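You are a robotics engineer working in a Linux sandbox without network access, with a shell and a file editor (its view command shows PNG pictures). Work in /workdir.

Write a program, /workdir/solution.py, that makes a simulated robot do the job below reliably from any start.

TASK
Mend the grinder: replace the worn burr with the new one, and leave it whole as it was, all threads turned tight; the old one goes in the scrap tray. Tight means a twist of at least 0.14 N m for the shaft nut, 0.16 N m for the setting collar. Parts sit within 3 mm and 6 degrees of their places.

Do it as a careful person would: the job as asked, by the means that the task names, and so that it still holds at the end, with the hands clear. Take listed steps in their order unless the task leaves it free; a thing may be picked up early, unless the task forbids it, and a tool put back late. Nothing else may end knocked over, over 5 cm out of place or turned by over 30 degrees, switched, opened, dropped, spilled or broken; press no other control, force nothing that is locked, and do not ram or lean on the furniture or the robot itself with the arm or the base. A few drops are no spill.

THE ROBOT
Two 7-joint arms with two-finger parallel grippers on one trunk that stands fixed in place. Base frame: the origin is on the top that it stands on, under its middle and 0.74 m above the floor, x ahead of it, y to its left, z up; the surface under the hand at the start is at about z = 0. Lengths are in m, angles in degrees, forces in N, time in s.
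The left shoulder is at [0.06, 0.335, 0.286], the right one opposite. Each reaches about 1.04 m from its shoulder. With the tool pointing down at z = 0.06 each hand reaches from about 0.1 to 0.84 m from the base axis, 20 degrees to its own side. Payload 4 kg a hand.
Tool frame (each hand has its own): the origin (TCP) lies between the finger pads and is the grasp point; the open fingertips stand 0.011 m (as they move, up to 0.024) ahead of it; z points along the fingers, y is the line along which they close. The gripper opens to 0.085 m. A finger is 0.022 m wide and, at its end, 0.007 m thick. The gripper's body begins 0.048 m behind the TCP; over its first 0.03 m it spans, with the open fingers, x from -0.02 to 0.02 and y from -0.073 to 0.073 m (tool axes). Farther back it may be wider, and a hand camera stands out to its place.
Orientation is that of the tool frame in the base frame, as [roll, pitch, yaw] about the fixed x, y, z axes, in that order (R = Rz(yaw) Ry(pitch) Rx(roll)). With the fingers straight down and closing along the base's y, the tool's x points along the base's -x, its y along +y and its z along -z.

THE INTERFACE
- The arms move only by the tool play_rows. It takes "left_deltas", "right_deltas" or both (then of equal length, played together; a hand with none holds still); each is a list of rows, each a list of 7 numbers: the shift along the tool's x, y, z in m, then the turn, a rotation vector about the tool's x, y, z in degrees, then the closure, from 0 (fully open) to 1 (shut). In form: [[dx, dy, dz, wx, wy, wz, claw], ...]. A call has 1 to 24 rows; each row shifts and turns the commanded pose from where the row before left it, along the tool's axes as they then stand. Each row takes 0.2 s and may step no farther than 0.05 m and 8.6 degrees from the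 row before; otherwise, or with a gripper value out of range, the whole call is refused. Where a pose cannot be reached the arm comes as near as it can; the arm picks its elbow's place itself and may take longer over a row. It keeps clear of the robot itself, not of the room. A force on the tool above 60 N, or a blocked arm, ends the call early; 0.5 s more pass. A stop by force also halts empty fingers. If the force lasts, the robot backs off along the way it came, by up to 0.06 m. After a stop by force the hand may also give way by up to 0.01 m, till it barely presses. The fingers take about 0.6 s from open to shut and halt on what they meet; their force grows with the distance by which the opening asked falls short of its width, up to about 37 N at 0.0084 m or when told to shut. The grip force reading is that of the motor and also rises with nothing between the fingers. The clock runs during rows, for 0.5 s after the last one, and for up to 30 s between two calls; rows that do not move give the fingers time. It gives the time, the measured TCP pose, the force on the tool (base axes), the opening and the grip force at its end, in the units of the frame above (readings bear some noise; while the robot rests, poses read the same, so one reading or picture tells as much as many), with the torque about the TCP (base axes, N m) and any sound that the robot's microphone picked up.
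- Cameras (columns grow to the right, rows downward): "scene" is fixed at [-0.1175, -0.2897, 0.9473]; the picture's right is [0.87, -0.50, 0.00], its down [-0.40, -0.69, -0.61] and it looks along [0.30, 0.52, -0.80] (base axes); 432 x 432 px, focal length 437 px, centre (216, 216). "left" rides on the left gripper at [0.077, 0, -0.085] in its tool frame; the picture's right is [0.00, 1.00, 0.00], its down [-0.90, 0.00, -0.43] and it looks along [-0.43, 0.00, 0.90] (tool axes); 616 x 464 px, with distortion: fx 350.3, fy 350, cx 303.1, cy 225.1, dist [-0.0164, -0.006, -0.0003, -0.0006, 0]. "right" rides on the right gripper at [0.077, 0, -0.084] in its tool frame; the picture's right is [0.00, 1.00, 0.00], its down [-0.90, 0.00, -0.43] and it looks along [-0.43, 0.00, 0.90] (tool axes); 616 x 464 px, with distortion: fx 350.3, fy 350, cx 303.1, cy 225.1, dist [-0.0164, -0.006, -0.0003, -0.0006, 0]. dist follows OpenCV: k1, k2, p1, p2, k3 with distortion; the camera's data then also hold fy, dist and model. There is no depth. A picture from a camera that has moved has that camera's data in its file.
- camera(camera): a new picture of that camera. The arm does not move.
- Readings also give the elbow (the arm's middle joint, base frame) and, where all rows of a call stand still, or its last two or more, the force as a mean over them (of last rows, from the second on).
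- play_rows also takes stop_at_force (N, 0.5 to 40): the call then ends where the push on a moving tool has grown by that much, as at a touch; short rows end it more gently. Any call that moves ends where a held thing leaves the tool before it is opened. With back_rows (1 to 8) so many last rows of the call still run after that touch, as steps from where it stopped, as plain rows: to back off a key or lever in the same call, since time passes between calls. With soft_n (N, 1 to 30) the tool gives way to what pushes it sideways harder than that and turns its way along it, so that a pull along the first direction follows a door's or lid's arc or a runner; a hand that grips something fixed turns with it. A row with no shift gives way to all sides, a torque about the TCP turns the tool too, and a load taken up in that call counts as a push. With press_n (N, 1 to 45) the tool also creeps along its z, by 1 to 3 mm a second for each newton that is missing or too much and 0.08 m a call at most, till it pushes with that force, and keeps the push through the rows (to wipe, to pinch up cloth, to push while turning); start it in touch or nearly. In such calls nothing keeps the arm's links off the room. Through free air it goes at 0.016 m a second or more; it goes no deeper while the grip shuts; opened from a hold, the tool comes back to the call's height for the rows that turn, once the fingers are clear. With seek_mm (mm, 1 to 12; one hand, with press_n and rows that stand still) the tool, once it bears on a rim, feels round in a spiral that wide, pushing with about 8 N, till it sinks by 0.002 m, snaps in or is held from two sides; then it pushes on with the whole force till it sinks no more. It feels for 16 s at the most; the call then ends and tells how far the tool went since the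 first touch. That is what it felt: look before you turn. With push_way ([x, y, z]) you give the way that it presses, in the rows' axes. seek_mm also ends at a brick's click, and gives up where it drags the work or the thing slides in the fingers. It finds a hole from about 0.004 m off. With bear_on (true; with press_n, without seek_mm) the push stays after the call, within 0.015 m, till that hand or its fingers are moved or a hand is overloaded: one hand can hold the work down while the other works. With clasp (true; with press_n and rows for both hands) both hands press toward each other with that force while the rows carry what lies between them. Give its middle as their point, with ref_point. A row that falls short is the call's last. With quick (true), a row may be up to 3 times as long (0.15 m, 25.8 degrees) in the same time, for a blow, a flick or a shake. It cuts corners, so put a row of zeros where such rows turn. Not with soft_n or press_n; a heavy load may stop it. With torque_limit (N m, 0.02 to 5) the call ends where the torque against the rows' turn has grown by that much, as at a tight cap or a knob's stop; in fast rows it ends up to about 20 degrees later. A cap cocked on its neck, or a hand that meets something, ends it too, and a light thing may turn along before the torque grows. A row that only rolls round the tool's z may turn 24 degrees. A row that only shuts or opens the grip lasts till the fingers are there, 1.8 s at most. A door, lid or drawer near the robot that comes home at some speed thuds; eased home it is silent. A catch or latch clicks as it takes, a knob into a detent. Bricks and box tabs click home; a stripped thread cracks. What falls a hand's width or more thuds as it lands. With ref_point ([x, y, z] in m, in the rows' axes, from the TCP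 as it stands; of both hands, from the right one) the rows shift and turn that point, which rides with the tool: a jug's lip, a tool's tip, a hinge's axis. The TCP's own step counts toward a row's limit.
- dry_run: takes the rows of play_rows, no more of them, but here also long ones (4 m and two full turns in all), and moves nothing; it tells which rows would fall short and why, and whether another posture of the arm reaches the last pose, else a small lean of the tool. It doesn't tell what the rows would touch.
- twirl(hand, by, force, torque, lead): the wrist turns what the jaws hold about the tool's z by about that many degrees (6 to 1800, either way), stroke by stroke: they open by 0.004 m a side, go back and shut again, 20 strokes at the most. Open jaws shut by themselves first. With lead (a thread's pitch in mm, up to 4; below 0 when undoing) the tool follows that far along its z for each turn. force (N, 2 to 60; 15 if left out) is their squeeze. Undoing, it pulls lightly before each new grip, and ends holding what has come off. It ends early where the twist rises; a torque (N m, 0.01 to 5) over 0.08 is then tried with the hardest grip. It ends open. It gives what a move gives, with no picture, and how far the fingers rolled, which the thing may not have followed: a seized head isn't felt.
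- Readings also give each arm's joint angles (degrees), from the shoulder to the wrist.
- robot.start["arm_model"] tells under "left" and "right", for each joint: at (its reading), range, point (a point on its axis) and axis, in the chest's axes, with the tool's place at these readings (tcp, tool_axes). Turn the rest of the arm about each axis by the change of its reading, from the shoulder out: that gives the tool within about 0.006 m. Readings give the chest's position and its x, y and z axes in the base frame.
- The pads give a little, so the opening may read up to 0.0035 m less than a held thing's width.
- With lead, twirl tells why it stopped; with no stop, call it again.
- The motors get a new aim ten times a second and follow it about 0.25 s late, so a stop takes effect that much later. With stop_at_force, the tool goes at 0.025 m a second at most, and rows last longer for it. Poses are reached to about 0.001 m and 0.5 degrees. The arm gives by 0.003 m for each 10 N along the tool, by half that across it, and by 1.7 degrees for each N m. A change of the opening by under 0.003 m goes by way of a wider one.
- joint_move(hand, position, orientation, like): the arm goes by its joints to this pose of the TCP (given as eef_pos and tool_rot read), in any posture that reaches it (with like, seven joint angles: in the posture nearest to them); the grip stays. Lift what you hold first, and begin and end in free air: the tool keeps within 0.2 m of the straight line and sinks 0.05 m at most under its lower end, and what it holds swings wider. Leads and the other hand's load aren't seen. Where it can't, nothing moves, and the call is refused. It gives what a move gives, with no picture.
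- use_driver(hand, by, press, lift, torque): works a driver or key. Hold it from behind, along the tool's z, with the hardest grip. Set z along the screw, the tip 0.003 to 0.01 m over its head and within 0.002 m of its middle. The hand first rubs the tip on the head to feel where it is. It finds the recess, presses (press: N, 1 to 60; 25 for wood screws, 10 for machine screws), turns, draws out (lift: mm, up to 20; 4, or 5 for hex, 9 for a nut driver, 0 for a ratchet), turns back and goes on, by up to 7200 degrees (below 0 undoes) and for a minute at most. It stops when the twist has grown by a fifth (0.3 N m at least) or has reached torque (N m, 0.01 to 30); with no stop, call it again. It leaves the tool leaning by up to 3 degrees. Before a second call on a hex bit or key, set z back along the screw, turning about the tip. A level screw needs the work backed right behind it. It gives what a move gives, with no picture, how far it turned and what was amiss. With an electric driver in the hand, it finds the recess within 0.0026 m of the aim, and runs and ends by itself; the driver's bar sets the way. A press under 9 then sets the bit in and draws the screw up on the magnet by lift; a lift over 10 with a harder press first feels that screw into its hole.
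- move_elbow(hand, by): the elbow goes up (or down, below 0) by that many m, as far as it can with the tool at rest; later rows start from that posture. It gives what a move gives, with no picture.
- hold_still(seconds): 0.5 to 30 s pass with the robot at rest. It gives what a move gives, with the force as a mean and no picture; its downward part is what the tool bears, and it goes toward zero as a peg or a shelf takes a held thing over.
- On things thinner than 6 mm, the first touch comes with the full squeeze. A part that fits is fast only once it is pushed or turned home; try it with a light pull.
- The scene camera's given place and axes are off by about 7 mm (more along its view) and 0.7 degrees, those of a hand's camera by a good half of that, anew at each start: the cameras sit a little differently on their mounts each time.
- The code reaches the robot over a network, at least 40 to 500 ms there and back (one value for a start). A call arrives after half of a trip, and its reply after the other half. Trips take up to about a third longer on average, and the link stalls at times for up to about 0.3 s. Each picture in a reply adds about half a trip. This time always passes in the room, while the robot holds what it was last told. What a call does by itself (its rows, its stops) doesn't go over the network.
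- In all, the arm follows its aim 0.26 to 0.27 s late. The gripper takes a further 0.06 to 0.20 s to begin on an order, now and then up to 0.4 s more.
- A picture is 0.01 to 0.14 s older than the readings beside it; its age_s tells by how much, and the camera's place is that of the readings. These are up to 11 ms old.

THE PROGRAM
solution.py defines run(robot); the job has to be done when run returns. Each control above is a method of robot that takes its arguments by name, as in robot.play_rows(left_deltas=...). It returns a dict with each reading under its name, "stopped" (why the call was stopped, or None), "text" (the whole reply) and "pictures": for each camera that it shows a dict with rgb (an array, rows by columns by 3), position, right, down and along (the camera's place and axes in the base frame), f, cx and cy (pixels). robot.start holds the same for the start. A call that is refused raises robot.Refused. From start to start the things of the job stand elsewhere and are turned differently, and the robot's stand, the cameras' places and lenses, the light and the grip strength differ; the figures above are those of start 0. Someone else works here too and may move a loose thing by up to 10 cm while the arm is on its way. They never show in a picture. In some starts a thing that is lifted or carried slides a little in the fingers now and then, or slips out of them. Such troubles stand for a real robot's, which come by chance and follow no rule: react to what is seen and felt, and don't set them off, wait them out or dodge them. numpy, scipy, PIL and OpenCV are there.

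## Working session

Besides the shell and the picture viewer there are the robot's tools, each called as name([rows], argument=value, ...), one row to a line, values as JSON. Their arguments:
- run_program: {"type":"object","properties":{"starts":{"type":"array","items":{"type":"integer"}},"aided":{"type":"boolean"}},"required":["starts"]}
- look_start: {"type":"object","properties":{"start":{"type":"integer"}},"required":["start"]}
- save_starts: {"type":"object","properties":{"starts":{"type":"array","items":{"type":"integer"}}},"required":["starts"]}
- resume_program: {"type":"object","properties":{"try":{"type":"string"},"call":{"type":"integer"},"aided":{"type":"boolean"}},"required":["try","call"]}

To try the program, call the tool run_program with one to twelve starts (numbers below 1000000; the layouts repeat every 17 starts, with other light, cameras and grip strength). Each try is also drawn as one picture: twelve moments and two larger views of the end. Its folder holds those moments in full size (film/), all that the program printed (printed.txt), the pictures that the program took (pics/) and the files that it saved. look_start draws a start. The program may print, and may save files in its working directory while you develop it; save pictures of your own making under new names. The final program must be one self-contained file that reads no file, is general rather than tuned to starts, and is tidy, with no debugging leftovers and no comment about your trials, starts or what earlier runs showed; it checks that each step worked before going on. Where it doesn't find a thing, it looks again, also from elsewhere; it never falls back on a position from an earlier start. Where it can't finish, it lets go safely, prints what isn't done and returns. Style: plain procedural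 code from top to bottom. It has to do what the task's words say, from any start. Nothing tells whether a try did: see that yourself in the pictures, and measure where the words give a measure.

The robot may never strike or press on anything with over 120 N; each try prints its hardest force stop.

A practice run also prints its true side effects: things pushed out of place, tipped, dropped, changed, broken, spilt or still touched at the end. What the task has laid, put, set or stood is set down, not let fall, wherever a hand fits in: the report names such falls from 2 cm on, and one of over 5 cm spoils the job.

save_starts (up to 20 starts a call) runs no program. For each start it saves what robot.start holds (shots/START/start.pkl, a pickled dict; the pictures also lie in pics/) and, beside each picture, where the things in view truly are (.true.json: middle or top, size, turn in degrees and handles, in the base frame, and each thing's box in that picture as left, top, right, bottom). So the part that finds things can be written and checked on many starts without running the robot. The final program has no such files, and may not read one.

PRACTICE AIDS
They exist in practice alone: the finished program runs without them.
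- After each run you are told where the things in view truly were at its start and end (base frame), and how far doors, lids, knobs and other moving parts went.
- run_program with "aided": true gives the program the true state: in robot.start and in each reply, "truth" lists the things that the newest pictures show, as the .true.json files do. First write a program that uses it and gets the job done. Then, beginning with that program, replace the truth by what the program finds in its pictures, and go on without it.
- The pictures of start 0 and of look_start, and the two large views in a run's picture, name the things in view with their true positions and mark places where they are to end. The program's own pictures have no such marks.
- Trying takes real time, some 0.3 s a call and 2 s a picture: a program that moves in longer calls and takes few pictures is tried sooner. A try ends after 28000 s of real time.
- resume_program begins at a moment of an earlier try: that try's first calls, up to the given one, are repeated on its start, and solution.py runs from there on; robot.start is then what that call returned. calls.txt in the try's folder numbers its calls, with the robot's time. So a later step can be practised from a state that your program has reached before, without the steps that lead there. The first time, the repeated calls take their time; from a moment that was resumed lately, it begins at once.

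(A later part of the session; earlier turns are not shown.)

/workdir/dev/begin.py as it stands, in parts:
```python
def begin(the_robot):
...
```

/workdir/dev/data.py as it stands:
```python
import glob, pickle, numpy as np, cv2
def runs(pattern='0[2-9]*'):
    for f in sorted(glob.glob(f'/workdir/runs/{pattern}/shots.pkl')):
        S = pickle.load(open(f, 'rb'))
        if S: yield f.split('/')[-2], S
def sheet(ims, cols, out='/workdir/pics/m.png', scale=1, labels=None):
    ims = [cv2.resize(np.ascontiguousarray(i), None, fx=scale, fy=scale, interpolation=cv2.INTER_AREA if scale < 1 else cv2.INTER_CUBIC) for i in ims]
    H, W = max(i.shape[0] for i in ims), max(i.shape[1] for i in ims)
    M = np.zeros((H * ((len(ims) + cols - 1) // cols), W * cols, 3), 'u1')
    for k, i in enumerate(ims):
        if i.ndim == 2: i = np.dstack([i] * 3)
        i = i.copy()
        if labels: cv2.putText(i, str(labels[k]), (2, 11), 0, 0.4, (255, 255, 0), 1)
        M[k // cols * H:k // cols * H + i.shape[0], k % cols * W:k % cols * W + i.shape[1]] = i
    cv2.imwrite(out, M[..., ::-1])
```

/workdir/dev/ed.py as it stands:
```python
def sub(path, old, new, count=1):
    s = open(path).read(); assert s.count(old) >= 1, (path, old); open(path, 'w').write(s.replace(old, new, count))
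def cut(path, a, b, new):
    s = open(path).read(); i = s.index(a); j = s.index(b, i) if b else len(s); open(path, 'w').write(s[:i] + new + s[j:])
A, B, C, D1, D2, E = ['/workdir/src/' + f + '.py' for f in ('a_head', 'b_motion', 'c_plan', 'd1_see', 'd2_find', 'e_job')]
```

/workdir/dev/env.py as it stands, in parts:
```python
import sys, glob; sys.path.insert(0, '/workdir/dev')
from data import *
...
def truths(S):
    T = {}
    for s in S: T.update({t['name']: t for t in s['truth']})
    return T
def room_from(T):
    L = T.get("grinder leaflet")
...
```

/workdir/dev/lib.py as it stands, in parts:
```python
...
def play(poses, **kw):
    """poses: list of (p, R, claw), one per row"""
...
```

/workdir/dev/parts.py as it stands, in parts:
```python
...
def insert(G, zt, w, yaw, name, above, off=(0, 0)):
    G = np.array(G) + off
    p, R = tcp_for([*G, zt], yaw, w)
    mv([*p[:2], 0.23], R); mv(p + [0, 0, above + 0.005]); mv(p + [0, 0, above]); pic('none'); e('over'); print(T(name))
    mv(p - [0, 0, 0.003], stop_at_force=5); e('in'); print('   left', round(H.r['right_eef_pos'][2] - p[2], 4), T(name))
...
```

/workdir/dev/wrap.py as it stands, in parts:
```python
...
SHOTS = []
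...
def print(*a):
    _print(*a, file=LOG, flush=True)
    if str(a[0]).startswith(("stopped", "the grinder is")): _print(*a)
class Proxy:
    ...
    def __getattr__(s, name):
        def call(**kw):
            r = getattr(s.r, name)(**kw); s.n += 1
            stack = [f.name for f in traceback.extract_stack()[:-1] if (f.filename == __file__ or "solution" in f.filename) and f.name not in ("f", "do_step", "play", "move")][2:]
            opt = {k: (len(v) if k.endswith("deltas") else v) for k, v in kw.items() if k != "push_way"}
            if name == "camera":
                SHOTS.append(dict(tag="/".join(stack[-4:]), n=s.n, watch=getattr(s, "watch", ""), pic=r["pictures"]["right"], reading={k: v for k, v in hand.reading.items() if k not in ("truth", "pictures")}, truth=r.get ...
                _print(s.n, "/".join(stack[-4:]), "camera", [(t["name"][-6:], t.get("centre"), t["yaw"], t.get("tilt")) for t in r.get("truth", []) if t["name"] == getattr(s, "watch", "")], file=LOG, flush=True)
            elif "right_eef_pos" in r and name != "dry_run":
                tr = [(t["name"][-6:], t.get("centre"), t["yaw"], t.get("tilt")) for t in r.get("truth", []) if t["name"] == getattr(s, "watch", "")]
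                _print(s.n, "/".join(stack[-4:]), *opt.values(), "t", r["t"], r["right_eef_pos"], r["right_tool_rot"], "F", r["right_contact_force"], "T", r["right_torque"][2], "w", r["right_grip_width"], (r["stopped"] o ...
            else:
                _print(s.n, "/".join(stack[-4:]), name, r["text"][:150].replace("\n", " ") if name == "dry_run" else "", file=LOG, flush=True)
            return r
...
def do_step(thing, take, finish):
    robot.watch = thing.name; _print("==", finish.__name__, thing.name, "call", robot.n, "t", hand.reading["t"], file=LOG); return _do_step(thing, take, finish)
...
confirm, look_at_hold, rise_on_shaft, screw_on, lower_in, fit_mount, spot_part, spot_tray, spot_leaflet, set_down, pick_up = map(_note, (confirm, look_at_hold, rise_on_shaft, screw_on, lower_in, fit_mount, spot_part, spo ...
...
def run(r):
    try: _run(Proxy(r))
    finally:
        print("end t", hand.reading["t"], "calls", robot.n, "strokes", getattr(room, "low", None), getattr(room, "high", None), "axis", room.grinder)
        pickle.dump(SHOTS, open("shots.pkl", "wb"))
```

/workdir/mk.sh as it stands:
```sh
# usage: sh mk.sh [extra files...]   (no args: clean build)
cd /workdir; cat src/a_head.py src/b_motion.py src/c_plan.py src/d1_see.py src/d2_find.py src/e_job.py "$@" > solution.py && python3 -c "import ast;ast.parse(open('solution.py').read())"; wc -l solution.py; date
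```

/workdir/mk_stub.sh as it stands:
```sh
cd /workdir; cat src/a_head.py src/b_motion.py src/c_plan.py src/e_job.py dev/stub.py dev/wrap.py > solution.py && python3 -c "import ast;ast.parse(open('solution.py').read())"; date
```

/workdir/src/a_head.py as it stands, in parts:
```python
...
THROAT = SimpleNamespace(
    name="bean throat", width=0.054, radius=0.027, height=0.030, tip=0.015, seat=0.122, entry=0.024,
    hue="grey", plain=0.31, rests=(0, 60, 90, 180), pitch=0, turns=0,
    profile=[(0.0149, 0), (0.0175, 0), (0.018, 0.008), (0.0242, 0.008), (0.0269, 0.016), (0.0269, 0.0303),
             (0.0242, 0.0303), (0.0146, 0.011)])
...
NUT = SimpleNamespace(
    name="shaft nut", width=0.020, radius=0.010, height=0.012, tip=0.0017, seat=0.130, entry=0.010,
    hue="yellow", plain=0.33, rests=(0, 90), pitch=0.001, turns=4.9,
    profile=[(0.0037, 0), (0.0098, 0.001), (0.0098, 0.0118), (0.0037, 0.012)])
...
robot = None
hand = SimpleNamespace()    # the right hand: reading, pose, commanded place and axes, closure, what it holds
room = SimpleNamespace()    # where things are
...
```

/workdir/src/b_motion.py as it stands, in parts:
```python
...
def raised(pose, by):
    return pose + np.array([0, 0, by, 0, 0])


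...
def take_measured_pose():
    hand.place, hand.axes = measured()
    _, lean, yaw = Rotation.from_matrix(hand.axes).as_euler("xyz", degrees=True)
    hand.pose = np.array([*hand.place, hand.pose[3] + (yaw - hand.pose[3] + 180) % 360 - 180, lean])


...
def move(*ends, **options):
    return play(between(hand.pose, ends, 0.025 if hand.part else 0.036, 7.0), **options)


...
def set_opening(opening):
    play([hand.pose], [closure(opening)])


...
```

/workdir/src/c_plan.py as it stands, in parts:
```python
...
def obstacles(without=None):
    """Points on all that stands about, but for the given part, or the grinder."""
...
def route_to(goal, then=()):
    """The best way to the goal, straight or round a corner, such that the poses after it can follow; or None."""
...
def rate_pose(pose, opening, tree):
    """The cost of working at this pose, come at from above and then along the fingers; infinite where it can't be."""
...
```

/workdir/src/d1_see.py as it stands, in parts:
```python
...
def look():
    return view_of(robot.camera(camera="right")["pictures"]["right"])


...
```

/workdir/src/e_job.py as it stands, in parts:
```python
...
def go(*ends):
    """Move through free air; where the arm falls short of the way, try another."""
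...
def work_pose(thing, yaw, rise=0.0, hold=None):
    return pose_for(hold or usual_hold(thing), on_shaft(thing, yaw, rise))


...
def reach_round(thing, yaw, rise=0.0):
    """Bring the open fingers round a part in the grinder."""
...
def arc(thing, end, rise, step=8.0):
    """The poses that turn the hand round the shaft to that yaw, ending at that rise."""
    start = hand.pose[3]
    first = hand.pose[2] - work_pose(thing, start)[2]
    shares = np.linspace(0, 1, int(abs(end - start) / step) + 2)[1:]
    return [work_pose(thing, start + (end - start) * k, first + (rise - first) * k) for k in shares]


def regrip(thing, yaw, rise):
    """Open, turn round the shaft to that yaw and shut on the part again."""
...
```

```bash
cd /workdir && grep -n "DROP" -A200 runs/039_start523/log.txt | grep -v "dry_run\|  fit \|rise_on_shaft/" | sed -E 's/take_again\/|fetch\/|put_by\/| t [0-9.]+|\(right hand\): the force.*  //g' | cut -c1-190 | sed -n 14,62p; cat runs/039_start523/printed.txt; head -c 600 runs/039_start523/calls.txt
```

```text
276-242 search/examine/examine/look camera [('ft nut', [0.179, 0.017, 0.01], 100.0, 90)]
278-244 examine/examine/go/go 14 [0.1757, 0.0143, 0.1184] [-179.9, 10.0, -120.0] F [0.3, 0.0, -0.2] T 0.04 w 0.0851   [('ft nut', [0.179, 0.017, 0.01], 100.0, 90)]
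279-245 search/examine/examine/look camera [('ft nut', [0.179, 0.017, 0.01], 100.0, 90)]
281-247 examine/examine/go/go 24 [0.1885, 0.0198, 0.1185] [180.0, 9.8, -4.9] F [0.0, 0.9, -0.2] T 0.0 w 0.0851   [('ft nut', [0.179, 0.017, 0.01], 100.0, 90)]
282-248 examine/examine/go/go 2 [0.1881, 0.0199, 0.119] [180.0, 9.8, -0.3] F [0.0, 1.0, -0.3] T -0.01 w 0.0851   [('ft nut', [0.179, 0.017, 0.01], 100.0, 90)]
283-249 search/examine/examine/look camera [('ft nut', [0.179, 0.017, 0.01], 100.0, 90)]
287-    >> examine 0.33 [0.1727, 0.0153, 0.0098, 10.8608, 90.0]
288-250 pick_up/set_opening 1 [0.1872, 0.0207, 0.119] [179.6, 10.1, -0.1] F [0.7, -0.1, -0.8] T 0.01 w 0.0397   [('ft nut', [0.179, 0.017, 0.01], 100.0, 90)]
290-252 pick_up/go/go 24 [0.1711, 0.0027, 0.1108] [-180.0, 10.2, -109.9] F [-0.7, 0.0, -1.0] T 0.0 w 0.0397   [('ft nut', [0.179, 0.017, 0.01], 100.0, 90)]
291-253 pick_up/go/go 5 [0.1675, 0.0027, 0.075] [179.8, 10.0, -124.2] F [-0.5, -0.3, 0.1] T 0.0 w 0.0397   [('ft nut', [0.179, 0.017, 0.01], 100.0, 90)]
292-254 pick_up/go/go 1 [0.1683, 0.0041, 0.0641] [179.9, 9.9, -124.2] F [0.2, -0.5, 0.0] T 0.01 w 0.0397   [('ft nut', [0.179, 0.017, 0.01], 100.0, 90)]
293-255 pick_up/feel_down 1 4 [0.1715, 0.0059, 0.0286] [179.9, 9.9, -124.2] F [-0.6, 0.3, -0.9] T 0.0 w 0.0397   [('ft nut', [0.179, 0.017, 0.01], 100.0, 90)]
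294-256 pick_up/settle 1 [0.1724, 0.0072, 0.0289] [179.8, 9.9, -124.2] F [-0.6, 0.4, -0.9] T 0.0 w 0.0397   [('ft nut', [0.179, 0.017, 0.01], 100.0, 90)]
295-257 pick_up/set_opening 1 [0.1729, 0.0082, 0.0298] [179.9, 10.1, -124.2] F [0.4, -0.3, 6.2] T -0.02 w 0.0148   [('ft nut', [0.182, 0.024, 0.01], 56.0, 90)]
296-258 pick_up/go/go 2 [0.1678, 0.0017, 0.0728] [-179.9, 10.2, -124.1] F [-0.8, 0.0, -1.7] T 0.01 w 0.0148   [('ft nut', [0.177, 0.017, 0.053], 55.0, 90)]
297-    >> pick_up 1.0 [-0.0123 -0.      0.0225] -79.9 
299-260 park/go/go 24 [0.2741, -0.2041, 0.0682] [180.0, -60.0, -59.7] F [-0.2, -0.3, -0.6] T 0.0 w 0.0148   [('ft nut', [0.279, -0.216, 0.044], -60.0, 90)]
300-261 park/go/go 1 [0.2731, -0.2037, 0.0464] [-180.0, -59.9, -59.9] F [0.4, -0.2, -1.0] T -0.01 w 0.0148   [('ft nut', [0.278, -0.215, 0.022], -60.0, 90)]
301-262 park/set_down/look_at_hold/look camera [('ft nut', [0.278, -0.215, 0.022], -60.0, 90)]
303-    >> look_at_hold None [-0.0123 -0.      0.0225] -79.9 
304-263 park/set_down/go/go 2 [0.2922, -0.2367, 0.0641] [-180.0, -59.8, -59.9] F [0.4, 0.3, -0.6] T 0.0 w 0.0148   [('ft nut', [0.297, -0.248, 0.04], -60.0, 90)]
305-264 park/set_down/feel_down 2 3 [0.2932, -0.2368, 0.0393] [-179.9, -59.9, -59.9] F [0.1, 0.2, 1.5] T 0.0 w 0.0148 stopped in row 2 [('ft nut', [0.298, -0.248, 0.015], -60.0, 90)]
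306-265 park/set_down/go/go 2 [0.2935, -0.2356, 0.0819] [180.0, -59.8, -59.8] F [-0.3, -0.4, -1.4] T 0.01 w 0.0148   [('ft nut', [0.299, -0.247, 0.058], -60.0, 90)]
307-    >> set_down 0.0 [-0.0123 -0.      0.0225] -79.9 
309-267 park/go/go 8 [0.197, -0.2499, 0.045] [179.1, -60.3, -59.4] F [0.1, -0.2, -2.3] T 0.0 w 0.0148   [('ft nut', [0.202, -0.262, 0.021], -61.0, 90)]
310-268 park/set_down/look_at_hold/look camera [('ft nut', [0.202, -0.262, 0.021], -61.0, 90)]
312-    >> look_at_hold None [-0.0123 -0.      0.0225] -79.9 
313-269 park/set_down/go/go 2 [0.2184, -0.2862, 0.0626] [179.9, -59.9, -60.1] F [0.0, -0.1, -1.4] T 0.05 w 0.0148   [('ft nut', [0.223, -0.298, 0.039], -61.0, 90)]
314-270 park/set_down/feel_down 2 3 [0.2165, -0.2883, 0.0395] [-180.0, -59.9, -60.2] F [0.9, -0.4, 1.3] T 0.05 w 0.0148 stopped in row 2 [('ft nut', [0.221, -0.3, 0.015], -61.0, 90)]
315-271 park/set_down/go/go 2 [0.2179, -0.2884, 0.085] [179.9, -59.8, -60.1] F [0.3, 0.1, -1.1] T -0.01 w 0.0148   [('ft nut', [0.223, -0.3, 0.061], -61.0, 90)]
316-    >> set_down 0.0 [-0.0123 -0.      0.0225] -79.9 
318-273 park/go/go 11 [0.3723, -0.2265, 0.0455] [-179.6, -60.2, -60.3] F [-2.3, 0.6, -1.0] T 0.1 w 0.0159   [('ft nut', [0.377, -0.239, 0.021], -58.0, 90)]
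319-274 park/set_down/look_at_hold/look camera [('ft nut', [0.377, -0.239, 0.021], -58.0, 90)]
321-    >> look_at_hold None [-0.0123 -0.      0.0225] -79.9 
322-275 park/set_down/go/go 2 [0.393, -0.2608, 0.0657] [-179.6, -60.2, -60.2] F [-2.2, -0.1, -0.7] T 0.11 w 0.0172   [('ft nut', [0.398, -0.274, 0.04], -59.0, 87)]
323-276 park/set_down/feel_down 2 3 [0.3912, -0.2597, 0.0393] [-179.6, -60.2, -60.2] F [-1.5, -0.1, 0.5] T 0.05 w 0.0168 stopped in row 2 [('ft nut', [0.396, -0.273, 0.014], -60.0, 85)]
324-277 park/set_down/release/set_opening 1 [0.3917, -0.2597, 0.0393] [179.7, -60.2, -59.9] F [1.5, 0.0, 0.6] T 0.03 w 0.0396   [('ft nut', [0.387, -0.287, 0.01], -20.0, 90)]
325-278 park/set_down/go/go 2 [0.3708, -0.2289, 0.0619] [179.7, -60.2, -59.9] F [0.5, -0.4, 0.0] T 0.02 w 0.0396   [('ft nut', [0.387, -0.287, 0.01], -20.0, 90)]
326-279 park/set_down/confirm/look camera [('ft nut', [0.387, -0.287, 0.01], -20.0, 90)]
328-    >> confirm 0.0   
329-    >> set_down 1.0   
330-280 search/go/go 2 [0.3731, -0.2257, 0.1224] [179.8, -60.0, -60.0] F [-0.1, -0.3, 0.5] T 0.0 w 0.0396   [('ft nut', [0.387, -0.287, 0.01], -20.0, 90)]
331-281 search/look_round/set_opening 1 [0.3725, -0.2264, 0.12] [179.8, -60.1, -60.0] F [0.2, -0.3, -0.3] T -0.01 w 0.0853   [('ft nut', [0.387, -0.287, 0.01], -20.0, 90)]
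333-283 search/look_round/go/go 11 [0.3993, -0.2753, 0.268] [180.0, 0.0, -60.1] F [0.1, 0.3, -0.5] T -0.03 w 0.0853   [('ft nut', [0.387, -0.287, 0.01], -20.0, 90)]
334-284 search/look_round/look camera [('ft nut', [0.387, -0.287, 0.01], -20.0, 90)]
335-    >> spot_part [ 0.4125 -0.275   0.    ]   
337-286 examine/examine/go/go 18 [0.4088, -0.2824, 0.1189] [-179.9, 9.9, -120.0] F [0.3, -0.4, 0.2] T 0.02 w 0.0853   [('ft nut', [0.387, -0.287, 0.01], -20.0, 90)]
338-287 search/examine/examine/look camera [('ft nut', [0.387, -0.287, 0.01], -20.0, 90)]
340-289 examine/examine/go/go 14 [0.4055, -0.2758, 0.119] [-179.8, 10.0, -179.7] F [0.6, -0.3, -0.2] T 0.01 w 0.0853   [('ft nut', [0.387, -0.287, 0.01], -20.0, 90)]
stopped: no clear way for the hand
1 4.0 s play_rows
2 6.5 s joint_move
3 7.7 s play_rows
4 8.6 s play_rows
5 8.7 s dry_run
6 12.4 s play_rows
7 12.5 s camera
8 12.7 s dry_run
9 17.4 s play_rows
10 17.5 s camera
11 17.8 s dry_run
12 21.8 s play_rows
13 21.9 s camera
14 22.2 s dry_run
15 26.4 s play_rows
16 26.5 s camera
17 26.8 s dry_run
18 30.0 s play_rows
19 30.1 s camera
20 36.2 s dry_run
21 41.6 s play_rows
22 42.5 s play_rows
23 42.6 s dry_run
24 42.7 s dry_run
25 42.9 s dry_run
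26 43.0 s dry_run
27 43.1 s dry_run
28 43.3 s dry_run
29 43.4 s dry_run
30 43.5 s dry_run
31 44.4 s play_rows
32 44.5 s camera
33 44.8 s dry_run
3
```

View /workdir/runs/039_start523/film.png

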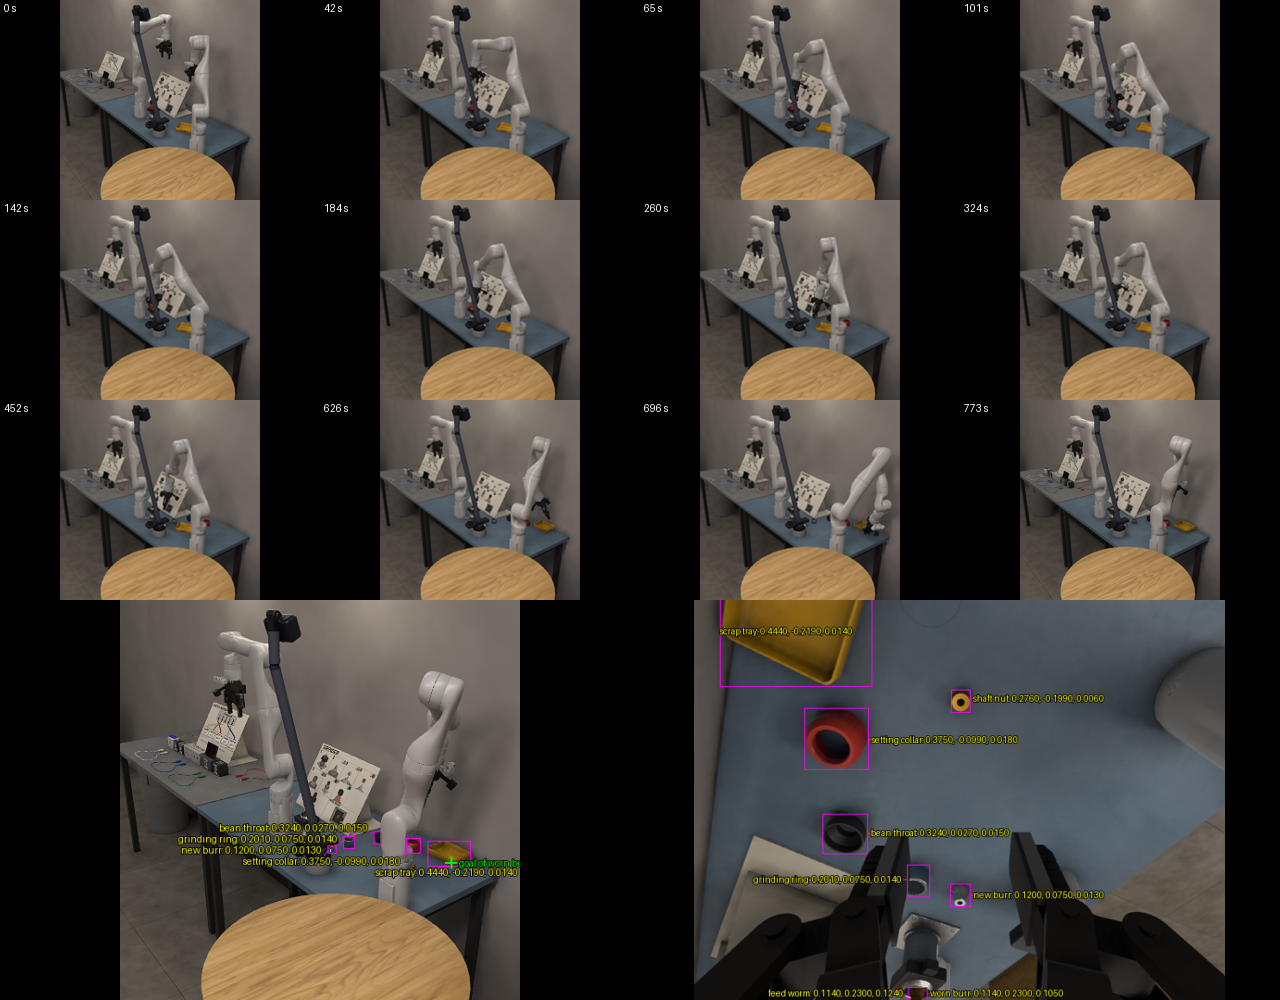

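```bash
cd /workdir && python3 -c "
import pickle
s=pickle.load(open('shots/0/start.pkl','rb')); m=s['arm_model']['right']; print(m['range'], m['at'])"; cat dev/begin.py; for r in $(grep -l "UNDO mine shaft nut grip \(26.9\|24.9\|35.5\)" runs/039*/log.txt); do echo $r; grep "UNDO .* shaft" $r | sed 's/), (/ | /g' | cut -c1-260; grep -B100 "UNDO mine shaft" $r | grep "screw_on " | grep -v ">>"| tail -8 | sed -E 's/F \[.*\] T/T/; s/\(right hand.*  / /; s/ t [0-9.]+ \[[^]]*\]//' | cut -c1-170; done
```

```text
[[-175.0, 175.0], [-126.0, 126.0], [-175.0, 175.0], [2.0, 145.0], [-175.0, 175.0], [-117.0, 117.0], [-175.0, 175.0]] [50.8, 21.76, 5.2, 64.07, -1.92, 94.24, 133.9]


def begin(the_robot):
    global robot
    robot = the_robot
    hand.reading, hand.part, hand.claw, hand.pose = robot.start, None, 0.0, np.array([0, 0, 0, 180.0, 0])
    take_measured_pose()
    room.grinder, room.leaflet, room.tray, room.wall = None, None, None, np.inf
    room.loose, room.doubts, room.felt, room.mount, room.shift = {}, [], [], np.zeros(6), np.zeros(3)
    stow_left_arm(); survey(); calibrate()
runs/039_start522/log.txt
UNDO original shaft nut grip 24.9 peak -0.16 [(-0.16, -89 | -0.12, -87 | -0.05, -86 | -0.08, -84 | -0.1, -82 | -0.07, -81 | -0.12, -80 | 0.02, -78 | -0.07, -76 | -0.05, -75 | -0.04, -73 | -0.02, -72 | 0.01, -70 | -0.02, -69 | -0.02, -67 | 0.01, -65)]
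UNDO mine shaft nut grip 24.9 peak -0.19 [(-0.09, -122 | -0.19, -122 | -0.14, -121 | -0.19, -120 | -0.11, -119 | -0.15, -117 | -0.09, -116 | -0.12, -115 | -0.12, -113 | -0.08, -111 | -0.04, -110 | -0.12, -108 | -0.06, -107 | -0.12, -105 | -0.06, -104 | -0.04, 
390 put_together/screw_on/screw_on 14 0.25 [180.0, 10.0, -91.6] T 0.01 w 0.0189   [('ft nut', [0.164, 0.23, 0.136], 125.0, 0)]
392 put_together/screw_on/screw_on 14 0.22 [-179.9, 9.7, -91.6] T 0.03 w 0.0189   [('ft nut', [0.164, 0.23, 0.136], 17.0, 0)]
394 put_together/screw_on/screw_on 24 0.13 [180.0, 9.9, -91.4] T 0.01 w 0.0189   [('ft nut', [0.164, 0.23, 0.136], -53.0, 0)]
396 put_together/screw_on/screw_on 24 0.23 [-179.9, 10.3, -88.5] T 0.04 w 0.0189 stopped in row 24  [('ft nut', [0.164, 0.23, 0.136], -121.0, 0)]
398 put_together/screw_on/screw_on 24 0.15 [180.0, 10.3, -24.2] T -0.08 w 0.0199 stopped in row 2  [('ft nut', [0.164, 0.23, 0.136], -121.0, 0)]
400 put_together/screw_on/screw_on 24 0.22 [-179.6, 10.0, -52.2] T -0.05 w 0.019 stopped in row 12  [('ft nut', [0.164, 0.23, 0.136], -121.0, 0)]
402 put_together/screw_on/screw_on 24 0.13999999999999999 [-179.9, 10.0, -22.9] T -0.03 w 0.0195 stopped in row 2  [('ft nut', [0.164, 0.23, 0.136], -122.0, 0)]
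404 put_together/screw_on/screw_on 24 0.22 [-180.0, 9.9, -54.1] T 0.01 w 0.0192 stopped in row 12  [('ft nut', [0.164, 0.23, 0.136], -122.0, 0)]
runs/039_start525/log.txt
UNDO original shaft nut grip 27.4 peak -0.11 [(-0.11, -89 | -0.1, -87 | -0.1, -86 | -0.07, -84 | -0.03, -82 | -0.06, -81 | -0.09, -79 | -0.07, -78 | -0.06, -76 | -0.08, -75 | -0.05, -73 | -0.01, -72 | -0.03, -70 | -0.04, -68 | -0.04, -67 | -0.04, -65)]
UNDO mine shaft nut grip 26.9 peak -0.17 [(-0.08, 20 | -0.11, 21 | -0.11, 23 | -0.17, 24 | -0.12, 25 | -0.14, 26 | -0.11, 27 | -0.09, 29 | -0.09, 31 | -0.1, 32 | -0.06, 34 | -0.08, 35 | -0.08, 37 | -0.05, 39 | -0.04, 40 | -0.05, 42)]
544 put_together/screw_on/screw_on 24 0.15 [179.8, 9.8, -91.4] T 0.05 w 0.0192   [('ft nut', [0.164, 0.23, 0.136], 91.0, 0)]
546 put_together/screw_on/screw_on 24 0.28 [-179.6, 10.1, -91.5] T 0.18 w 0.0194   [('ft nut', [0.164, 0.23, 0.136], 22.0, 0)]
548 put_together/screw_on/screw_on 24 0.15 [179.8, 10.1, -24.5] T -0.04 w 0.0194 stopped in row 3  [('ft nut', [0.164, 0.23, 0.136], 22.0, 0)]
550 put_together/screw_on/screw_on 24 0.24000000000000002 [-179.6, 10.0, -54.9] T 0.02 w 0.0191 stopped in row 12  [('ft nut', [0.164, 0.23, 0.136], 21.0, 0)]
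552 put_together/screw_on/screw_on 24 0.10999999999999999 [179.8, 10.0, -22.8] T 0.03 w 0.0194 stopped in row 2  [('ft nut', [0.164, 0.23, 0.136], 21.0, 0)]
554 put_together/screw_on/screw_on 24 0.22 [-179.7, 10.2, -55.0] T 0.01 w 0.0191 stopped in row 12  [('ft nut', [0.164, 0.23, 0.136], 20.0, 0)]
556 put_together/screw_on/screw_on 24 0.10999999999999999 [180.0, 9.8, -22.3] T 0.03 w 0.0196 stopped in row 2  [('ft nut', [0.164, 0.23, 0.136], 20.0, 0)]
558 put_together/screw_on/screw_on 24 0.24000000000000002 [-179.7, 10.0, -56.4] T 0.03 w 0.0193 stopped in row 13  [('ft nut', [0.164, 0.23, 0.136], 19.0, 0)]
runs/039_start527/log.txt
UNDO original shaft nut grip 35.7 peak -0.11 [(-0.06, -89 | -0.07, -87 | -0.11, -86 | -0.02, -84 | -0.02, -82 | -0.04, -81 | -0.07, -79 | -0.02, -78 | -0.04, -76 | -0.08, -75 | -0.02, -73 | 0.03, -71 | -0.01, -70 | 0.02, -69 | -0.01, -67 | -0.01, -65)]
UNDO mine shaft nut grip 35.5 peak -0.2 [(-0.16, -123 | -0.12, -121 | -0.2, -120 | -0.13, -119 | -0.19, -118 | -0.1, -116 | -0.16, -115 | -0.01, -113 | -0.11, -112 | -0.1, -110 | -0.12, -109 | -0.07, -107 | -0.03, -106 | -0.02, -104 | -0.05, -103 | -0.05, -101
320 put_together/screw_on/screw_on 14 0.27 [-179.9, 10.0, -91.4] T 0.0 w 0.0188   [('ft nut', [0.164, 0.23, 0.136], 125.0, 0)]
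322 put_together/screw_on/screw_on 14 0.26 [-179.9, 10.1, -91.5] T 0.03 w 0.0188   [('ft nut', [0.164, 0.23, 0.136], 17.0, 0)]
324 put_together/screw_on/screw_on 24 0.13 [179.9, 10.3, -91.8] T -0.04 w 0.0193   [('ft nut', [0.164, 0.23, 0.136], -54.0, 0)]
326 put_together/screw_on/screw_on 24 0.26 [180.0, 10.2, -88.7] T 0.0 w 0.0193 stopped in row 24  [('ft nut', [0.164, 0.23, 0.136], -122.0, 0)]
328 put_together/screw_on/screw_on 24 0.13999999999999999 [-179.6, 9.9, -22.6] T -0.05 w 0.0194 stopped in row 2  [('ft nut', [0.164, 0.23, 0.136], -122.0, 0)]
330 put_together/screw_on/screw_on 24 0.19 [179.8, 10.0, -22.9] T -0.05 w 0.0194 stopped in row 2  [('ft nut', [0.164, 0.23, 0.136], -123.0, 0)]
332 put_together/screw_on/screw_on 24 0.1 [-179.9, 10.1, -22.9] T -0.05 w 0.0194 stopped in row 2  [('ft nut', [0.164, 0.23, 0.136], -123.0, 0)]
334 put_together/screw_on/screw_on 24 0.22 [-179.9, 10.1, -22.7] T 0.05 w 0.0194 stopped in row 2  [('ft nut', [0.164, 0.23, 0.136], -123.0, 0)]
```

```bash
cd /workdir && python3 - <<'E'
import sys; sys.path.insert(0,'/workdir/dev')
from ed import *
sub('dev/wrap.py','''r.get("sound", ""), tr or "", file''','''r.get("sound", ""), tr or "", "q", [round(a) for a in r["right_joint angles"]], "e", r["right_elbow"], file''')
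sub('dev/wrap.py','''pickle.dump(SHOTS, open("shots.pkl", "wb"))''','''for s in SHOTS: s["pic"] = dict(s["pic"], rgb=cv2.imencode(".jpg", s["pic"]["rgb"], [1, 97])[1])
        pickle.dump(SHOTS, open("shots.pkl", "wb"))''')
sub('dev/data.py','''        if S: yield''','''        for s in S:
            if s['pic']['rgb'].ndim < 3: s['pic']['rgb'] = cv2.imdecode(s['pic']['rgb'], 1)
        if S: yield''')
E
cat > dev/t_post.py <<'E'

def nut(): return [round(t["yaw"]) for t in hand.reading.get("truth", []) if t["name"] == "shaft nut"]
def curve(way, n):
    regrip(NUT, room.middle - way * 15, 0); out = []
    for k in range(n):
        play(arc(NUT, hand.pose[3] + way * 2, 0, 3.5) ); hand.reading = robot.hold_still(seconds=0.5); out.append("%s:%.2f" % (nut()[0], hand.reading["right_torque"][2]))
    return " ".join(out)
def run(the_robot):
    global TIGHT
    begin(the_robot)
    do_step(THROAT, take_off, take_apart); robot.watch = "shaft nut"
    g = next(t for t in robot.start["truth"] if t["name"] == "setting collar")["centre"]
    room.grinder = np.array(g[:2])
    reach_round(NUT, room.middle); look()
    print("RES undo", curve(1, 14), "grip", hand.reading["right_gripper_force"])
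    print("RES do", curve(-1, 26))
    short = SimpleNamespace(**{**vars(NUT), "turns": 0.1})
    for TIGHT in (0.26, 0.33):
        regrip(NUT, room.low, 0); play(arc(NUT, room.high, 0)); set_opening(0.03)
        screw_on(short); print("RES tight", TIGHT, nut())
    out = []
    for k in range(8):
        regrip(NUT, room.high, 0); play(arc(NUT, room.high - 69, 0, 3.0)); out.append((nut(), hand.reading.get("sound")))
    print("RES free", out)
    print("RES undo", curve(1, 10))
    set_opening(0.03); go(raised(hand.pose, 0.05)); set_opening(0.085)
    rng = np.random.default_rng(int(hand.reading["t"] * 10))
    home = work_pose(NUT, room.middle, 0.06)
    for k in range(45):
        pose = np.array([rng.uniform(0.1, 0.42), rng.uniform(-0.48, 0.05), rng.choice([0.12, 0.19, 0.27]), rng.uniform(-180, 180), rng.choice([10, 10, 10, 30, -30, -60])])
        way = rate_pose(pose, 0.085, obstacles()) < np.inf and route_to(pose)
        if way:
            try: go(*way)
            except Stuck as e: print("RES stuck", e)
            back = route_to(home) is not None
            print("WALK", np.round(pose, 2), [round(a) for a in hand.reading["right_joint angles"]], hand.reading["right_elbow"], back)
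            if not back:
                move(raised(hand.pose, 0.1), np.array([*hand.pose[:2], 0.36, hand.pose[3], 0]))
                try:
                    hand.reading = robot.joint_move(hand="right", position=[0.26, -0.18, 0.4], orientation=[180, 0, -40], like=[40, 0, 0, 90, 0, 90, -90])
                    hand.pose[3] = -40; take_measured_pose()
                    print("WALK reset", [round(a) for a in hand.reading["right_joint angles"]], hand.reading["stopped"], hand.reading["t"], route_to(home) is not None)
                except robot.Refused as e: print("WALK refused", e)
E
sh mk.sh dev/begin.py dev/t_post.py dev/wrap.py
```

```text
1329 solution.py
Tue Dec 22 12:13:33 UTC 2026
```

run_program(starts=[514,515,522,523,526], aided=true)

```text
start 514: the program ran to its end; ended at 543 s after 283 calls; force stops 0; side effects: none; picture: runs/040_start514/film.png
truly, at the start (base frame, m): new burr middle [0.113, 0.025, 0.013], turned -100.0 degrees; bean throat middle [0.064, 0.13, 0.137], turned -90.0 degrees; shaft nut middle [0.064, 0.13, 0.136], turned -90.0 degrees; setting collar middle [0.064, 0.13, 0.112], turned -90.0 degrees; scrap top [0.21, -0.096, 0.004], turned -98.0 degrees; grinder leaflet middle [0.33, 0.249, 0.133], turned -86.0 degrees; scrap tray middle [0.21, -0.096, 0.014], turned -98.0 degrees
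truly, at the end (base frame, m): new burr middle [0.113, 0.025, 0.013], turned -100.0 degrees; feed worm middle [0.064, 0.13, 0.124], turned -98.0 degrees; grinding ring middle [0.064, 0.13, 0.106], turned -90.0 degrees; bean throat middle [0.176, 0.074, 0.015], turned -90.0 degrees; shaft nut middle [0.064, 0.13, 0.136], turned -117.0 degrees; setting collar middle [0.064, 0.13, 0.112], turned -90.0 degrees; scrap top [0.21, -0.096, 0.004], turned -98.0 degrees; scrap tray middle [0.21, -0.096, 0.014], turned -98.0 degrees

start 515: the program ran to its end; ended at 545 s after 303 calls; force stops 0; side effects: none; picture: runs/040_start515/film.png
truly, at the start (base frame, m): new burr middle [0.154, 0.078, 0.013], turned -98.0 degrees; bean throat middle [0.114, 0.18, 0.137], turned -90.0 degrees; shaft nut middle [0.114, 0.18, 0.136], turned -90.0 degrees; setting collar middle [0.114, 0.18, 0.112], turned -90.0 degrees; scrap top [0.194, -0.092, 0.004], turned -103.0 degrees; grinder leaflet middle [0.326, 0.255, 0.133], turned -83.0 degrees; scrap tray middle [0.194, -0.092, 0.014], turned -103.0 degrees
truly, at the end (base frame, m): new burr middle [0.154, 0.078, 0.013], turned -98.0 degrees; feed worm middle [0.114, 0.18, 0.124], turned -98.0 degrees; grinding ring middle [0.114, 0.18, 0.106], turned -90.0 degrees; bean throat middle [0.349, -0.074, 0.015], turned -89.0 degrees; shaft nut middle [0.114, 0.18, 0.136], turned -116.0 degrees; setting collar middle [0.114, 0.18, 0.112], turned -90.0 degrees; scrap top [0.194, -0.092, 0.004], turned -103.0 degrees; scrap tray middle [0.194, -0.092, 0.014], turned -103.0 degrees

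start 522: the program ran to its end; ended at 764 s after 361 calls; force stops 0; side effects: none; picture: runs/040_start522/film.png
truly, at the start (base frame, m): new burr middle [0.047, 0.14, 0.013], turned -100.0 degrees; bean throat middle [0.164, 0.23, 0.137], turned -90.0 degrees; shaft nut middle [0.164, 0.23, 0.136], turned -90.0 degrees; setting collar middle [0.164, 0.23, 0.112], turned -90.0 degrees; scrap top [0.172, -0.121, 0.004], turned -99.0 degrees; grinder leaflet middle [0.406, 0.255, 0.133], turned -101.0 degrees
truly, at the end (base frame, m): new burr middle [0.047, 0.14, 0.013], turned -100.0 degrees; feed worm middle [0.164, 0.23, 0.124], turned -101.0 degrees; bean throat middle [0.15, 0.075, 0.015], turned -91.0 degrees; shaft nut middle [0.164, 0.23, 0.136], turned -114.0 degrees; setting collar middle [0.164, 0.23, 0.112], turned -90.0 degrees; scrap top [0.172, -0.121, 0.004], turned -99.0 degrees; scrap tray middle [0.172, -0.121, 0.014], turned -99.0 degrees

start 523: the program ran to its end; ended at 780 s after 361 calls; force stops 0; side effects: none; picture: runs/040_start523/film.png
truly, at the start (base frame, m): new burr middle [0.12, 0.075, 0.013], turned -72.0 degrees; bean throat middle [0.114, 0.23, 0.137], turned -90.0 degrees; setting collar middle [0.114, 0.23, 0.112], turned -90.0 degrees; scrap top [0.198, -0.063, 0.004], turned -61.0 degrees; grinder leaflet middle [0.358, 0.33, 0.133], turned -94.0 degrees; scrap tray middle [0.198, -0.063, 0.014], turned -61.0 degrees
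truly, at the end (base frame, m): new burr middle [0.12, 0.075, 0.013], turned -72.0 degrees; feed worm middle [0.114, 0.23, 0.124], turned -99.0 degrees; bean throat middle [0.326, 0.027, 0.015], turned -91.0 degrees; shaft nut middle [0.114, 0.23, 0.136], turned -112.0 degrees; setting collar middle [0.114, 0.23, 0.112], turned -90.0 degrees; scrap top [0.198, -0.063, 0.004], turned -61.0 degrees; scrap tray middle [0.198, -0.063, 0.014], turned -61.0 degrees

start 526: the program ran to its end; ended at 653 s after 339 calls; force stops 0; side effects: none; picture: runs/040_start526/film.png
truly, at the start (base frame, m): new burr middle [0.144, 0.127, 0.013], turned -94.0 degrees; bean throat middle [0.164, 0.23, 0.137], turned -90.0 degrees; shaft nut middle [0.164, 0.23, 0.136], turned -90.0 degrees; setting collar middle [0.164, 0.23, 0.112], turned -90.0 degrees; scrap top [0.158, -0.065, 0.004], turned -99.0 degrees; grinder leaflet middle [0.405, 0.279, 0.133], turned -91.0 degrees; scrap tray middle [0.158, -0.065, 0.014], turned -99.0 degrees
truly, at the end (base frame, m): new burr middle [0.144, 0.127, 0.013], turned -94.0 degrees; feed worm middle [0.164, 0.23, 0.124], turned -98.0 degrees; grinding ring middle [0.164, 0.23, 0.106], turned -90.0 degrees; bean throat middle [0.225, 0.074, 0.015], turned -90.0 degrees; shaft nut middle [0.164, 0.23, 0.136], turned -114.0 degrees; setting collar middle [0.164, 0.23, 0.112], turned -90.0 degrees; scrap top [0.158, -0.065, 0.004], turned -99.0 degrees; scrap tray middle [0.158, -0.065, 0.014], turned -99.0 degrees
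```

```bash
cd /workdir; for d in runs/040*; do echo $d; grep "^RES" $d/log.txt | cut -c5-300 | sed "s/, None//g"; done; grep -h "^WALK" runs/040*/log.txt | awk '/False|reset|refused/' | cut -c1-170; grep -h "^WALK" runs/040*/log.txt | wc -l
```

```text
runs/040_start514
undo -88:0.00 -86:-0.01 -84:-0.02 -82:-0.03 -80:-0.02 -78:0.00 -76:-0.01 -74:-0.06 -72:0.05 -70:0.03 -68:0.00 -66:-0.05 -64:0.00 -62:-0.01 grip 42.9
do -64:0.03 -66:0.00 -68:0.01 -69:0.00 -71:0.00 -73:0.00 -75:0.04 -77:0.02 -78:-0.01 -80:0.07 -82:0.01 -84:0.06 -85:0.04 -87:0.07 -89:0.06 -91:0.10 -93:0.01 -95:0.02 -96:0.05 -98:0.04 -100:0.13 -101:0.08 -103:0.12 -104:0.10 -106:0.15 -107:0.01
tight 0.26 [-103]
tight 0.33 [-107]
free [([-114]), ([-115]), ([-117]), ([-118]), ([-119]), ([-121]), ([-122]), ([-123])]
undo -123:-0.11 -122:-0.25 -122:-0.14 -121:-0.19 -120:-0.26 -120:-0.16 -119:-0.16 -118:-0.18 -118:-0.11 -117:-0.12
runs/040_start515
undo -88:-0.08 -86:-0.05 -84:-0.03 -82:0.00 -80:-0.01 -78:-0.03 -76:0.03 -74:-0.04 -72:-0.04 -70:-0.06 -68:-0.03 -66:-0.01 -64:-0.04 -62:-0.04 grip 41.8
do -63:0.02 -65:-0.02 -67:-0.03 -69:0.02 -71:0.05 -72:0.03 -74:0.03 -76:-0.01 -78:0.02 -80:0.03 -81:0.00 -83:-0.04 -85:0.05 -87:0.04 -89:-0.02 -90:0.07 -92:0.04 -94:0.04 -96:0.05 -98:0.10 -100:0.01 -101:0.12 -102:0.03 -104:0.17 -106:0.11 -107:0.28
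tight 0.26 [-104]
tight 0.33 [-105]
free [([-111]), ([-113]), ([-114]), ([-116]), ([-117]), ([-118]), ([-119]), ([-120])]
undo -121:0.03 -120:-0.05 -120:-0.05 -120:-0.16 -119:-0.20 -118:-0.14 -118:-0.08 -117:-0.13 -116:-0.10 -116:-0.08
runs/040_start522
undo -88:-0.04 -86:-0.04 -84:-0.01 -82:0.01 -80:-0.02 -78:-0.04 -76:-0.01 -74:-0.05 -72:-0.03 -70:0.00 -68:-0.01 -66:-0.01 -64:-0.02 -62:-0.03 grip 24.8
do -63:0.00 -65:0.00 -67:0.01 -68:-0.02 -70:0.04 -71:-0.02 -73:0.05 -75:0.03 -77:0.06 -78:0.05 -80:0.04 -82:0.03 -83:0.05 -85:0.05 -87:0.06 -89:0.07 -90:0.07 -92:0.05 -93:0.07 -95:0.08 -97:0.07 -98:0.03 -99:0.01 -99:0.00 -100:0.06 -100:0.07
tight 0.26 [-106]
tight 0.33 [-112]
free [([-112]), ([-113]), ([-113]), ([-114]), ([-115]), ([-115]), ([-115]), ([-116])]
undo -116:-0.03 -116:0.06 -116:0.07 -116:-0.07 -116:-0.07 -115:0.00 -115:-0.14 -114:-0.13 -114:-0.07 -114:-0.09
runs/040_start523
undo -90:-0.04 -90:-0.02 -90:-0.02 -90:-0.05 -89:-0.01 -89:-0.01 -89:0.02 -89:0.06 -90:0.02 -90:-0.01 -89:-0.02 -88:-0.04 -86:0.00 -84:-0.06 grip 21.0
do -84:0.04 -84:0.03 -86:0.03 -87:0.04 -89:0.09 -91:0.06 -92:0.06 -93:0.12 -95:0.04 -95:0.08 -96:0.02 -96:0.08 -96:0.07 -96:0.06 -96:0.05 -96:0.03 -96:0.07 -96:0.02 -96:-0.01 -96:-0.04 -96:0.01 -96:-0.05 -96:-0.04 -96:-0.02 -96:0.04 -96:0.08
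tight 0.26 [-104]
tight 0.33 [-111]
free [([-111]), ([-112]), ([-112]), ([-112]), ([-113]), ([-113]), ([-113]), ([-114])]
undo -113:-0.08 -113:-0.04 -113:-0.06 -112:-0.05 -112:-0.06 -112:-0.01 -112:-0.01 -112:-0.04 -112:-0.07 -112:0.01
runs/040_start526
undo -88:0.01 -86:-0.04 -84:0.00 -82:-0.03 -80:-0.01 -78:-0.04 -76:-0.01 -74:0.02 -72:-0.04 -70:-0.03 -68:-0.07 -66:0.00 -64:-0.04 -62:-0.08 grip 36.9
do -63:-0.03 -65:-0.03 -66:-0.01 -68:-0.01 -70:-0.03 -71:0.06 -74:0.03 -76:0.05 -77:0.02 -79:0.03 -81:0.06 -83:0.06 -85:0.03 -86:0.05 -88:0.05 -90:0.05 -91:0.07 -93:0.02 -95:0.05 -96:-0.01 -98:0.07 -99:0.09 -101:0.06 -103:0.13 -104:0.13 -105:0.11
tight 0.26 [-102]
tight 0.33 [-105]
free [([-109]), ([-111]), ([-112]), ([-114]), ([-115]), ([-116]), ([-117]), ([-118])]
undo -118:0.01 -118:-0.02 -118:-0.07 -118:-0.03 -117:-0.10 -117:-0.15 -116:-0.12 -115:-0.09 -115:-0.18 -114:-0.13
WALK [ 3.200e-01 -3.000e-02  1.900e-01 -5.503e+01  1.000e+01] [175, -32, 115, 109, 24, 55, -123] [0.2795, -0.3364, 0.6415] False
WALK reset [37, -9, 0, 97, 0, 91, -77] None 448.8 True
WALK [  0.38  -0.31   0.19 175.4   10.  ] [129, -65, 62, 128, 64, 94, 91] [0.3027, -0.6199, 0.4684] False
WALK reset [37, -9, 0, 97, 0, 91, -77] None 542.4 True
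WALK [   0.42   -0.14    0.27 -116.53   10.  ] [157, -14, 127, 105, 6, 59, -148] [0.1539, -0.3543, 0.696] False
WALK reset [37, -9, 0, 97, 0, 91, -76] None 433.9 True
WALK [ 3.6000e-01 -1.0000e-01  1.2000e-01 -1.0313e+02  3.0000e+01] [156, -29, 131, 138, -34, 7, -88] [0.247, -0.3965, 0.6526] False
WALK reset [38, -9, 2, 98, 0, 91, -77] None 581.5 True
WALK [  0.17  -0.14   0.27  91.19 -30.  ] [146, 31, 162, 140, -37, 83, 120] [-0.1105, -0.1916, 0.6482] False
WALK reset [37, -9, 1, 97, 0, 92, -76] None 703.5 True
WALK [ 0.34 -0.31  0.27 40.78 10.  ] [120, -11, 103, 111, 16, 76, 18] [0.109, -0.388, 0.7] False
WALK reset [39, -9, 2, 97, 0, 91, -77] None 598.4 True
126
```

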